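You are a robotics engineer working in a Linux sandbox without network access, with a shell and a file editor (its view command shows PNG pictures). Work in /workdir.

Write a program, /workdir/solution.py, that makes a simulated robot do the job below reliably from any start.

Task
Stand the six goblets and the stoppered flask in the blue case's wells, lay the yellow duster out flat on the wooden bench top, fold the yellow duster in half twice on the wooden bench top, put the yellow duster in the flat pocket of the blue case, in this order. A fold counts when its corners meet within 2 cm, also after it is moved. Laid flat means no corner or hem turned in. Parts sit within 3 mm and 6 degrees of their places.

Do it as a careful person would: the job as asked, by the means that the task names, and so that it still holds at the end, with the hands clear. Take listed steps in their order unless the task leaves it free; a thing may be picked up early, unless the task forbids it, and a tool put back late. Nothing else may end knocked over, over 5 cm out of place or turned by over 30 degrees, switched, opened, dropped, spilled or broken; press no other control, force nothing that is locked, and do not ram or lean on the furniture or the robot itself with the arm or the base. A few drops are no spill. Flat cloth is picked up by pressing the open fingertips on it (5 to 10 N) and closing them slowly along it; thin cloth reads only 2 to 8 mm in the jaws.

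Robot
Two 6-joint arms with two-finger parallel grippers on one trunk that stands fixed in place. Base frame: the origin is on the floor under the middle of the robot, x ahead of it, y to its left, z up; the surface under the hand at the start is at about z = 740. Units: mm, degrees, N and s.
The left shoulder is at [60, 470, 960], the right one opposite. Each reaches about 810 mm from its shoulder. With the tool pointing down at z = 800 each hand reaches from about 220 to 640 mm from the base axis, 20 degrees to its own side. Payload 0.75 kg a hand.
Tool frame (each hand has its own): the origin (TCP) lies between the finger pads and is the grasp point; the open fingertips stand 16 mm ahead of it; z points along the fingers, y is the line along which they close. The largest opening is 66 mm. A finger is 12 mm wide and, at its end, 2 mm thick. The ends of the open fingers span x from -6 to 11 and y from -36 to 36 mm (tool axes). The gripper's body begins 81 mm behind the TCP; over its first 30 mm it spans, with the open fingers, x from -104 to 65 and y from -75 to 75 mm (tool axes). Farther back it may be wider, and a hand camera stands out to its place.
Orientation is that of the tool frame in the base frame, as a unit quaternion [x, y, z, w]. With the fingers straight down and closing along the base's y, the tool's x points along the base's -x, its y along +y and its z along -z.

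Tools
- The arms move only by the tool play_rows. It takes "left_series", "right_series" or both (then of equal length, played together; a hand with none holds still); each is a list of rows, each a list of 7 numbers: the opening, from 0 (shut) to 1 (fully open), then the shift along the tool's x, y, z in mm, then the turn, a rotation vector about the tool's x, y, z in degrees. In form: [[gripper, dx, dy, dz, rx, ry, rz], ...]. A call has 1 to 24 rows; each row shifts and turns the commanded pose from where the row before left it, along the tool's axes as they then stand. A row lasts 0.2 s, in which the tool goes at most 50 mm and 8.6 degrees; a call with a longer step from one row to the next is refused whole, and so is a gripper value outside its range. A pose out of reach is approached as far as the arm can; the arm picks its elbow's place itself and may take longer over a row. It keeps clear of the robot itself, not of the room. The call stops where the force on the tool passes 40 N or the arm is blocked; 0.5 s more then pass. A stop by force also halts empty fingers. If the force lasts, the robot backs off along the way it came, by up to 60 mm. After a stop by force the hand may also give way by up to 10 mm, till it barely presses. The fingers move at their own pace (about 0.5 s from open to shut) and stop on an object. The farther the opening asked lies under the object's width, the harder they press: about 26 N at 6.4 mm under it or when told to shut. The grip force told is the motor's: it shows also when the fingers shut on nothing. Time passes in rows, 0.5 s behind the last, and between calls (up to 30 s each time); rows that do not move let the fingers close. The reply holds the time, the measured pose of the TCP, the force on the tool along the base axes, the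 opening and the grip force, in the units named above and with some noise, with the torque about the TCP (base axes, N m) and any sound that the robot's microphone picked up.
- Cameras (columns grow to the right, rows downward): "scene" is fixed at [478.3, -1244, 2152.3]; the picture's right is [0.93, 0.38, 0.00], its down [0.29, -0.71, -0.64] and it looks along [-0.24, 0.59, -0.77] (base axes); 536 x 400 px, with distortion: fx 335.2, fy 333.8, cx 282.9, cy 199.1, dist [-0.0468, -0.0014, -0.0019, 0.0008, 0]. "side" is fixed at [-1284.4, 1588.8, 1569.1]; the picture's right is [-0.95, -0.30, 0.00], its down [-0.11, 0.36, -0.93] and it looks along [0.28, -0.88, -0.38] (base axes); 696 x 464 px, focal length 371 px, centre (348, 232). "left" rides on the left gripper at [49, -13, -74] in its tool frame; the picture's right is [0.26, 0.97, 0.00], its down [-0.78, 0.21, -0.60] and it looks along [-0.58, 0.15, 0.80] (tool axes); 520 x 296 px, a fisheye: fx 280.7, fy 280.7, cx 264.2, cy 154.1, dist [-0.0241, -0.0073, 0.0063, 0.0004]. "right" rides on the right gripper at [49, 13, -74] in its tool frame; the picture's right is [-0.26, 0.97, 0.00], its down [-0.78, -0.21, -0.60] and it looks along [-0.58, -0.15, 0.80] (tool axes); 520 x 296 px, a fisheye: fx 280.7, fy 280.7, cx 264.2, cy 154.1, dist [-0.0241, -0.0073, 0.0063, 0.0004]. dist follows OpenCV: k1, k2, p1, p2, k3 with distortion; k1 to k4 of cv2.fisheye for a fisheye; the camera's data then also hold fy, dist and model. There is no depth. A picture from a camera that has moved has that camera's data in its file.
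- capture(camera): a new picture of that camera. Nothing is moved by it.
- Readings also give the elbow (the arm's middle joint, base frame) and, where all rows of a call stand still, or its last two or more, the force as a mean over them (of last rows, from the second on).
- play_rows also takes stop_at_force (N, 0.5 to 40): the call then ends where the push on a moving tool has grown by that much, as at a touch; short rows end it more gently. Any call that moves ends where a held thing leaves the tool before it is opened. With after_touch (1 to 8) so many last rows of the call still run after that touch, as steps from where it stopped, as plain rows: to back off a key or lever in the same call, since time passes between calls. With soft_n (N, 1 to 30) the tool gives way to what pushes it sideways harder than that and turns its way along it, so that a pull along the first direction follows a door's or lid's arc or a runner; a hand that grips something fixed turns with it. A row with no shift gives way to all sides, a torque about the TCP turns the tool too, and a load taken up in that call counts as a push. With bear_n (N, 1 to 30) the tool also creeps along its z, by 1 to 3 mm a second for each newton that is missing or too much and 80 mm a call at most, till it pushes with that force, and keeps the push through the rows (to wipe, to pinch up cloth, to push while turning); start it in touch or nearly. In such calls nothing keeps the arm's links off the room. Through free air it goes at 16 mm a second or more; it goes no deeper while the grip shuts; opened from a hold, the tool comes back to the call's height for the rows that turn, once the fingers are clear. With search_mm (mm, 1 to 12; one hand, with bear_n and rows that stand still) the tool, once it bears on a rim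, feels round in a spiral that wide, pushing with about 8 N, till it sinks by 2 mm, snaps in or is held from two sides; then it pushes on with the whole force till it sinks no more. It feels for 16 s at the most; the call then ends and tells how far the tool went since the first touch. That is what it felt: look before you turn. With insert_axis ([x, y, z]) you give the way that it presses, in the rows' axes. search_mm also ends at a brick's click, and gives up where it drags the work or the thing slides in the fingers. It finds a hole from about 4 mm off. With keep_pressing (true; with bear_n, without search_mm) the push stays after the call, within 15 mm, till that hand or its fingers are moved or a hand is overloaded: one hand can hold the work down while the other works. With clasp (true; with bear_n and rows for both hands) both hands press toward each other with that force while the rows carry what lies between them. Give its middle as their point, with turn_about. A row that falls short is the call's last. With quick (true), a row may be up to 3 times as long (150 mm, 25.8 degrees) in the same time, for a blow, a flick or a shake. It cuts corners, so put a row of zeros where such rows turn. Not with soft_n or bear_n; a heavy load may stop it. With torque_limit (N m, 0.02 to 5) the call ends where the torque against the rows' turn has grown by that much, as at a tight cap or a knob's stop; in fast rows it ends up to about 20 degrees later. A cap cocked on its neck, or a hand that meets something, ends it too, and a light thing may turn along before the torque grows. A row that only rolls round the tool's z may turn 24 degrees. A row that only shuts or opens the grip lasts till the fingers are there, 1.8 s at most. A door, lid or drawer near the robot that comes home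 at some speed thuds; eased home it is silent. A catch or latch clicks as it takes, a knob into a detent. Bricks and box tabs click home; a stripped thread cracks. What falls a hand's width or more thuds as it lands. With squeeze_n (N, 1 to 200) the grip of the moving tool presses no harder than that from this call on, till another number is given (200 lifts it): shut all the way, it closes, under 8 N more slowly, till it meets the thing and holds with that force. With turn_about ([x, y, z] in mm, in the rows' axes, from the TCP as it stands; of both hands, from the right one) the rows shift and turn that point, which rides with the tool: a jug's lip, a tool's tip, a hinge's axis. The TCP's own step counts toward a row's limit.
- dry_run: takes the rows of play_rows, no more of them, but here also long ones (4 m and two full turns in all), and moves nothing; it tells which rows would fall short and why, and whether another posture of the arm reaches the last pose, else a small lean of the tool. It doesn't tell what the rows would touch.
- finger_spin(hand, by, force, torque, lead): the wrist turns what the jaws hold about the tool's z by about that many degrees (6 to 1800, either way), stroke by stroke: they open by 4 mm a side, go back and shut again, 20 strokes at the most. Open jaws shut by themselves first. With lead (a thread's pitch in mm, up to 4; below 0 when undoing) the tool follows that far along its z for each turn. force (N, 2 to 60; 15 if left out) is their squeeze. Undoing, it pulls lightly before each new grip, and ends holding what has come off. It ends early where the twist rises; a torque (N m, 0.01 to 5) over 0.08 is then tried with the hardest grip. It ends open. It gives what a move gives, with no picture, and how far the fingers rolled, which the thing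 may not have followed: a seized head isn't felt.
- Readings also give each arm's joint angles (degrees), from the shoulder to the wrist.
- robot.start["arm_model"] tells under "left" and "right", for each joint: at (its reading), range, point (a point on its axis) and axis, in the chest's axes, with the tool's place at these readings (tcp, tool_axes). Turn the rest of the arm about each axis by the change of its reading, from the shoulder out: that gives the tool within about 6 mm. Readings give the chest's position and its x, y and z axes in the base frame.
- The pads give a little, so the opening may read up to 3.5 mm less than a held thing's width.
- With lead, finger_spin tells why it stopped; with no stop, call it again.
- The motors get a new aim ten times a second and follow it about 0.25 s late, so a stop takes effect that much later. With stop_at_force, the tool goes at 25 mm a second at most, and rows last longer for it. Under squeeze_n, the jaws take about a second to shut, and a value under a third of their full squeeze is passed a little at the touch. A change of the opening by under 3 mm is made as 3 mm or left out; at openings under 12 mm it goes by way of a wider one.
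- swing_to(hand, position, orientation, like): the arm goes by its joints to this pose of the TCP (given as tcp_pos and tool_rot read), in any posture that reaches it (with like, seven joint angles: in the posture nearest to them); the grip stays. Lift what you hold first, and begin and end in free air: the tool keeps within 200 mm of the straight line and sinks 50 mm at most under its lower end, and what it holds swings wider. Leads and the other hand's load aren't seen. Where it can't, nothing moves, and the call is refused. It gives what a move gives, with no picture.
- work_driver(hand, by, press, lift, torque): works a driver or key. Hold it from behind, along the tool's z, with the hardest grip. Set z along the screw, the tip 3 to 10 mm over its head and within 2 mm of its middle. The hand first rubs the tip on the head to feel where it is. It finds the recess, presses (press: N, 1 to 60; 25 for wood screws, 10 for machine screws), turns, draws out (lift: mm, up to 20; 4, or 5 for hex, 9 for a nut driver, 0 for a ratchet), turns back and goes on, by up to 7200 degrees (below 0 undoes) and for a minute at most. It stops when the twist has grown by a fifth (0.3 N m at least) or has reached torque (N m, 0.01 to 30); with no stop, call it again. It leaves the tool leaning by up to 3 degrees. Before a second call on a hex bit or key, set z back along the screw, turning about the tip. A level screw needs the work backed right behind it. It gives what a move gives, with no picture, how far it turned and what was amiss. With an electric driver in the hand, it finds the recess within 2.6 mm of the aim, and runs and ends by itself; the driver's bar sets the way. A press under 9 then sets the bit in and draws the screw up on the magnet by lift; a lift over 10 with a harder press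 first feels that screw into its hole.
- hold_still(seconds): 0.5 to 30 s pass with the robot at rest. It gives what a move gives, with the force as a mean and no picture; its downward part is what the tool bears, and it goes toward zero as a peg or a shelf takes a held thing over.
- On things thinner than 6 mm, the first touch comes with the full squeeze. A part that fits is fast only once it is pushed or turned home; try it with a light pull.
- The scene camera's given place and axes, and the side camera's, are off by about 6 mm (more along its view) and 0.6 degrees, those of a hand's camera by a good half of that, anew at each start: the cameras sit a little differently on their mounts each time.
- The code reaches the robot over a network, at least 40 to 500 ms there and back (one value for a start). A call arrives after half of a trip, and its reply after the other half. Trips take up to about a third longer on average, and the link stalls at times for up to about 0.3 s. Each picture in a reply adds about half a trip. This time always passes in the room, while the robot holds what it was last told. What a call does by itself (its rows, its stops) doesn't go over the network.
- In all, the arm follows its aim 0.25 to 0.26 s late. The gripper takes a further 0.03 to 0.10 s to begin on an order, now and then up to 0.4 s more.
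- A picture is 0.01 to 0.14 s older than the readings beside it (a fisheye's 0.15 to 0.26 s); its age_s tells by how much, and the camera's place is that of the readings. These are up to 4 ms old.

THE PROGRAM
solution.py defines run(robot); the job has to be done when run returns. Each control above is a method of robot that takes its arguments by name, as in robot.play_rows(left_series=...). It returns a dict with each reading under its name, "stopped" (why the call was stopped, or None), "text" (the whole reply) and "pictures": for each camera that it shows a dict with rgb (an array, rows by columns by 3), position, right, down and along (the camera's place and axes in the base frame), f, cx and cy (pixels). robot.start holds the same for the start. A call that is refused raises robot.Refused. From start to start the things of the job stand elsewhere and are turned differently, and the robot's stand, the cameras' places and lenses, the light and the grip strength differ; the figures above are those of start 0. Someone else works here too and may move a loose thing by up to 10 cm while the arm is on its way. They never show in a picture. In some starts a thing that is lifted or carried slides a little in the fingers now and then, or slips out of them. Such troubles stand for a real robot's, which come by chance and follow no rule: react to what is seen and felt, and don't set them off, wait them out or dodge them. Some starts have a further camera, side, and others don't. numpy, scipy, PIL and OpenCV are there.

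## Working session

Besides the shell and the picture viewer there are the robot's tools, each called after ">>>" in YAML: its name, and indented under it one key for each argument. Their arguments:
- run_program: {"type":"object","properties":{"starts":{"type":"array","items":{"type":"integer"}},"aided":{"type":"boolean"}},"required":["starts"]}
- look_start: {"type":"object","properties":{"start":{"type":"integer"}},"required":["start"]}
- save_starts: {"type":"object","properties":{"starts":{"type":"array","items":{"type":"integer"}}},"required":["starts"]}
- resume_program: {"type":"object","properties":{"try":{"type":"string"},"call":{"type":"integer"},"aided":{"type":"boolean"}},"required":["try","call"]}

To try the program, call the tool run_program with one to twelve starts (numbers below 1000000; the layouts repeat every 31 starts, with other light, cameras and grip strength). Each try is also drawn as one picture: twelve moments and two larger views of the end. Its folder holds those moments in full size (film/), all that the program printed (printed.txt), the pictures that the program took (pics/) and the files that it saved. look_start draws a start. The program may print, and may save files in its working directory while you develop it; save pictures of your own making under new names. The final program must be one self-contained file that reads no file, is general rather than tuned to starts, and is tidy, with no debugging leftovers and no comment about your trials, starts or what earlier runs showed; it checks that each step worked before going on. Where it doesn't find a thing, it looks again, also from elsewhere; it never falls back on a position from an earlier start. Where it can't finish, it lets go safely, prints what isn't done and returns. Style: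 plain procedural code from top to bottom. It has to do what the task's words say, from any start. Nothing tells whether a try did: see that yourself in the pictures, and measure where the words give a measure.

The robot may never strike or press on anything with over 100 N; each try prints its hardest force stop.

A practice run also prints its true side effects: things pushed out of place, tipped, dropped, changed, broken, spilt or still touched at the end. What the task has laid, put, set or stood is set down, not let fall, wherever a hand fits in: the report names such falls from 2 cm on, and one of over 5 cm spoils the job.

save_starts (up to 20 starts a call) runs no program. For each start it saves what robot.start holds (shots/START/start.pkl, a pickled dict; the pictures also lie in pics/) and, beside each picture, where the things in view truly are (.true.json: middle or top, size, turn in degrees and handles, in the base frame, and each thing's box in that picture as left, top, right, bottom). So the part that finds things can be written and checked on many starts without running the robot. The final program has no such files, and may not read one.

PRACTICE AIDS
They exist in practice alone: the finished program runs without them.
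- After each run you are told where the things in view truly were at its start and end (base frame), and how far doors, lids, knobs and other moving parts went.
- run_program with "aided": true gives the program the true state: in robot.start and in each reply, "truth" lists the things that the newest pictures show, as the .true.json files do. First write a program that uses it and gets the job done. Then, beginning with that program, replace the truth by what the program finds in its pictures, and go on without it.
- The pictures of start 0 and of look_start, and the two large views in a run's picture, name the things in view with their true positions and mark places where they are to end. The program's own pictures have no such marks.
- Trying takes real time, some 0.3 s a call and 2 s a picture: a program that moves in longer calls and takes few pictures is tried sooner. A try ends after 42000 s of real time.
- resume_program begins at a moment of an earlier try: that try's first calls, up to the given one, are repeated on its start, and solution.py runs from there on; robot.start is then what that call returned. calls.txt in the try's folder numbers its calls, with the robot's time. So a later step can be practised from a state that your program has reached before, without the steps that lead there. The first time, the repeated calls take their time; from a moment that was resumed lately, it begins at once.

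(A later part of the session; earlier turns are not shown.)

View /workdir/runs/107_start258/film.png

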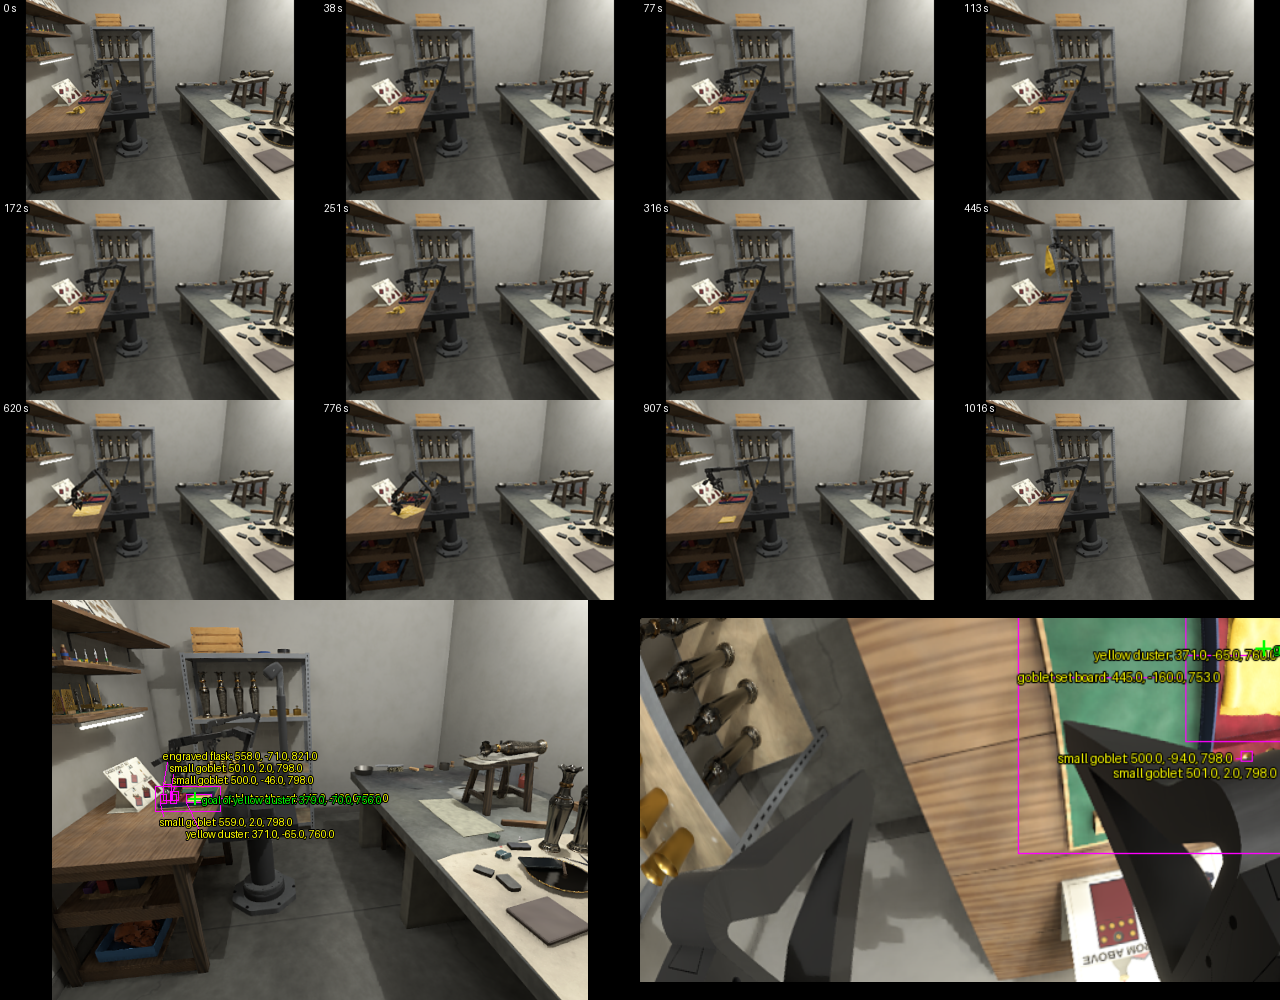

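```bash
cd /workdir; cmp solution.py runs/107_start258/solution.py && echo same-as-tried; grep -n -i "dev_\|#DEV\|open(\|pickle\|truth\|imwrite\|imread\|trial\|start [0-9]" solution.py; sed -n 1,14p solution.py
```

```text
same-as-tried
1110:        trials = shapes[:, None] + np.concatenate([0.4 * noise[..., :3], bends], -1)
1111:        hems, costs = cone_hems(trials, tip, axis), 6 * (np.diff(trials[..., 3:]) ** 2).sum(-1) + 6 * (trials[..., :3] ** 2).sum(-1)
1118:        shapes, misfits = trials[rows, costs.argmin(1)], costs.min(1)
from itertools import combinations, product

import cv2
import numpy as np
from scipy.ndimage import gaussian_filter1d, maximum_filter1d
from scipy.spatial.distance import cdist
from scipy.spatial.transform import Rotation

# Lengths are in mm and angles in degrees. Heights count from the bench top = BENCH.
BENCH, BOARD, POCKET, INSERT, RIM = 740.0, 752.0, 756.0, 778.5, 782.0
BENCH_EDGE = 232.0               # x of the bench's near edge
SIDE = {"left": 1, "right": -1}
OTHER = {"left": "right", "right": "left"}
FULL = 66.0                      # largest opening
```

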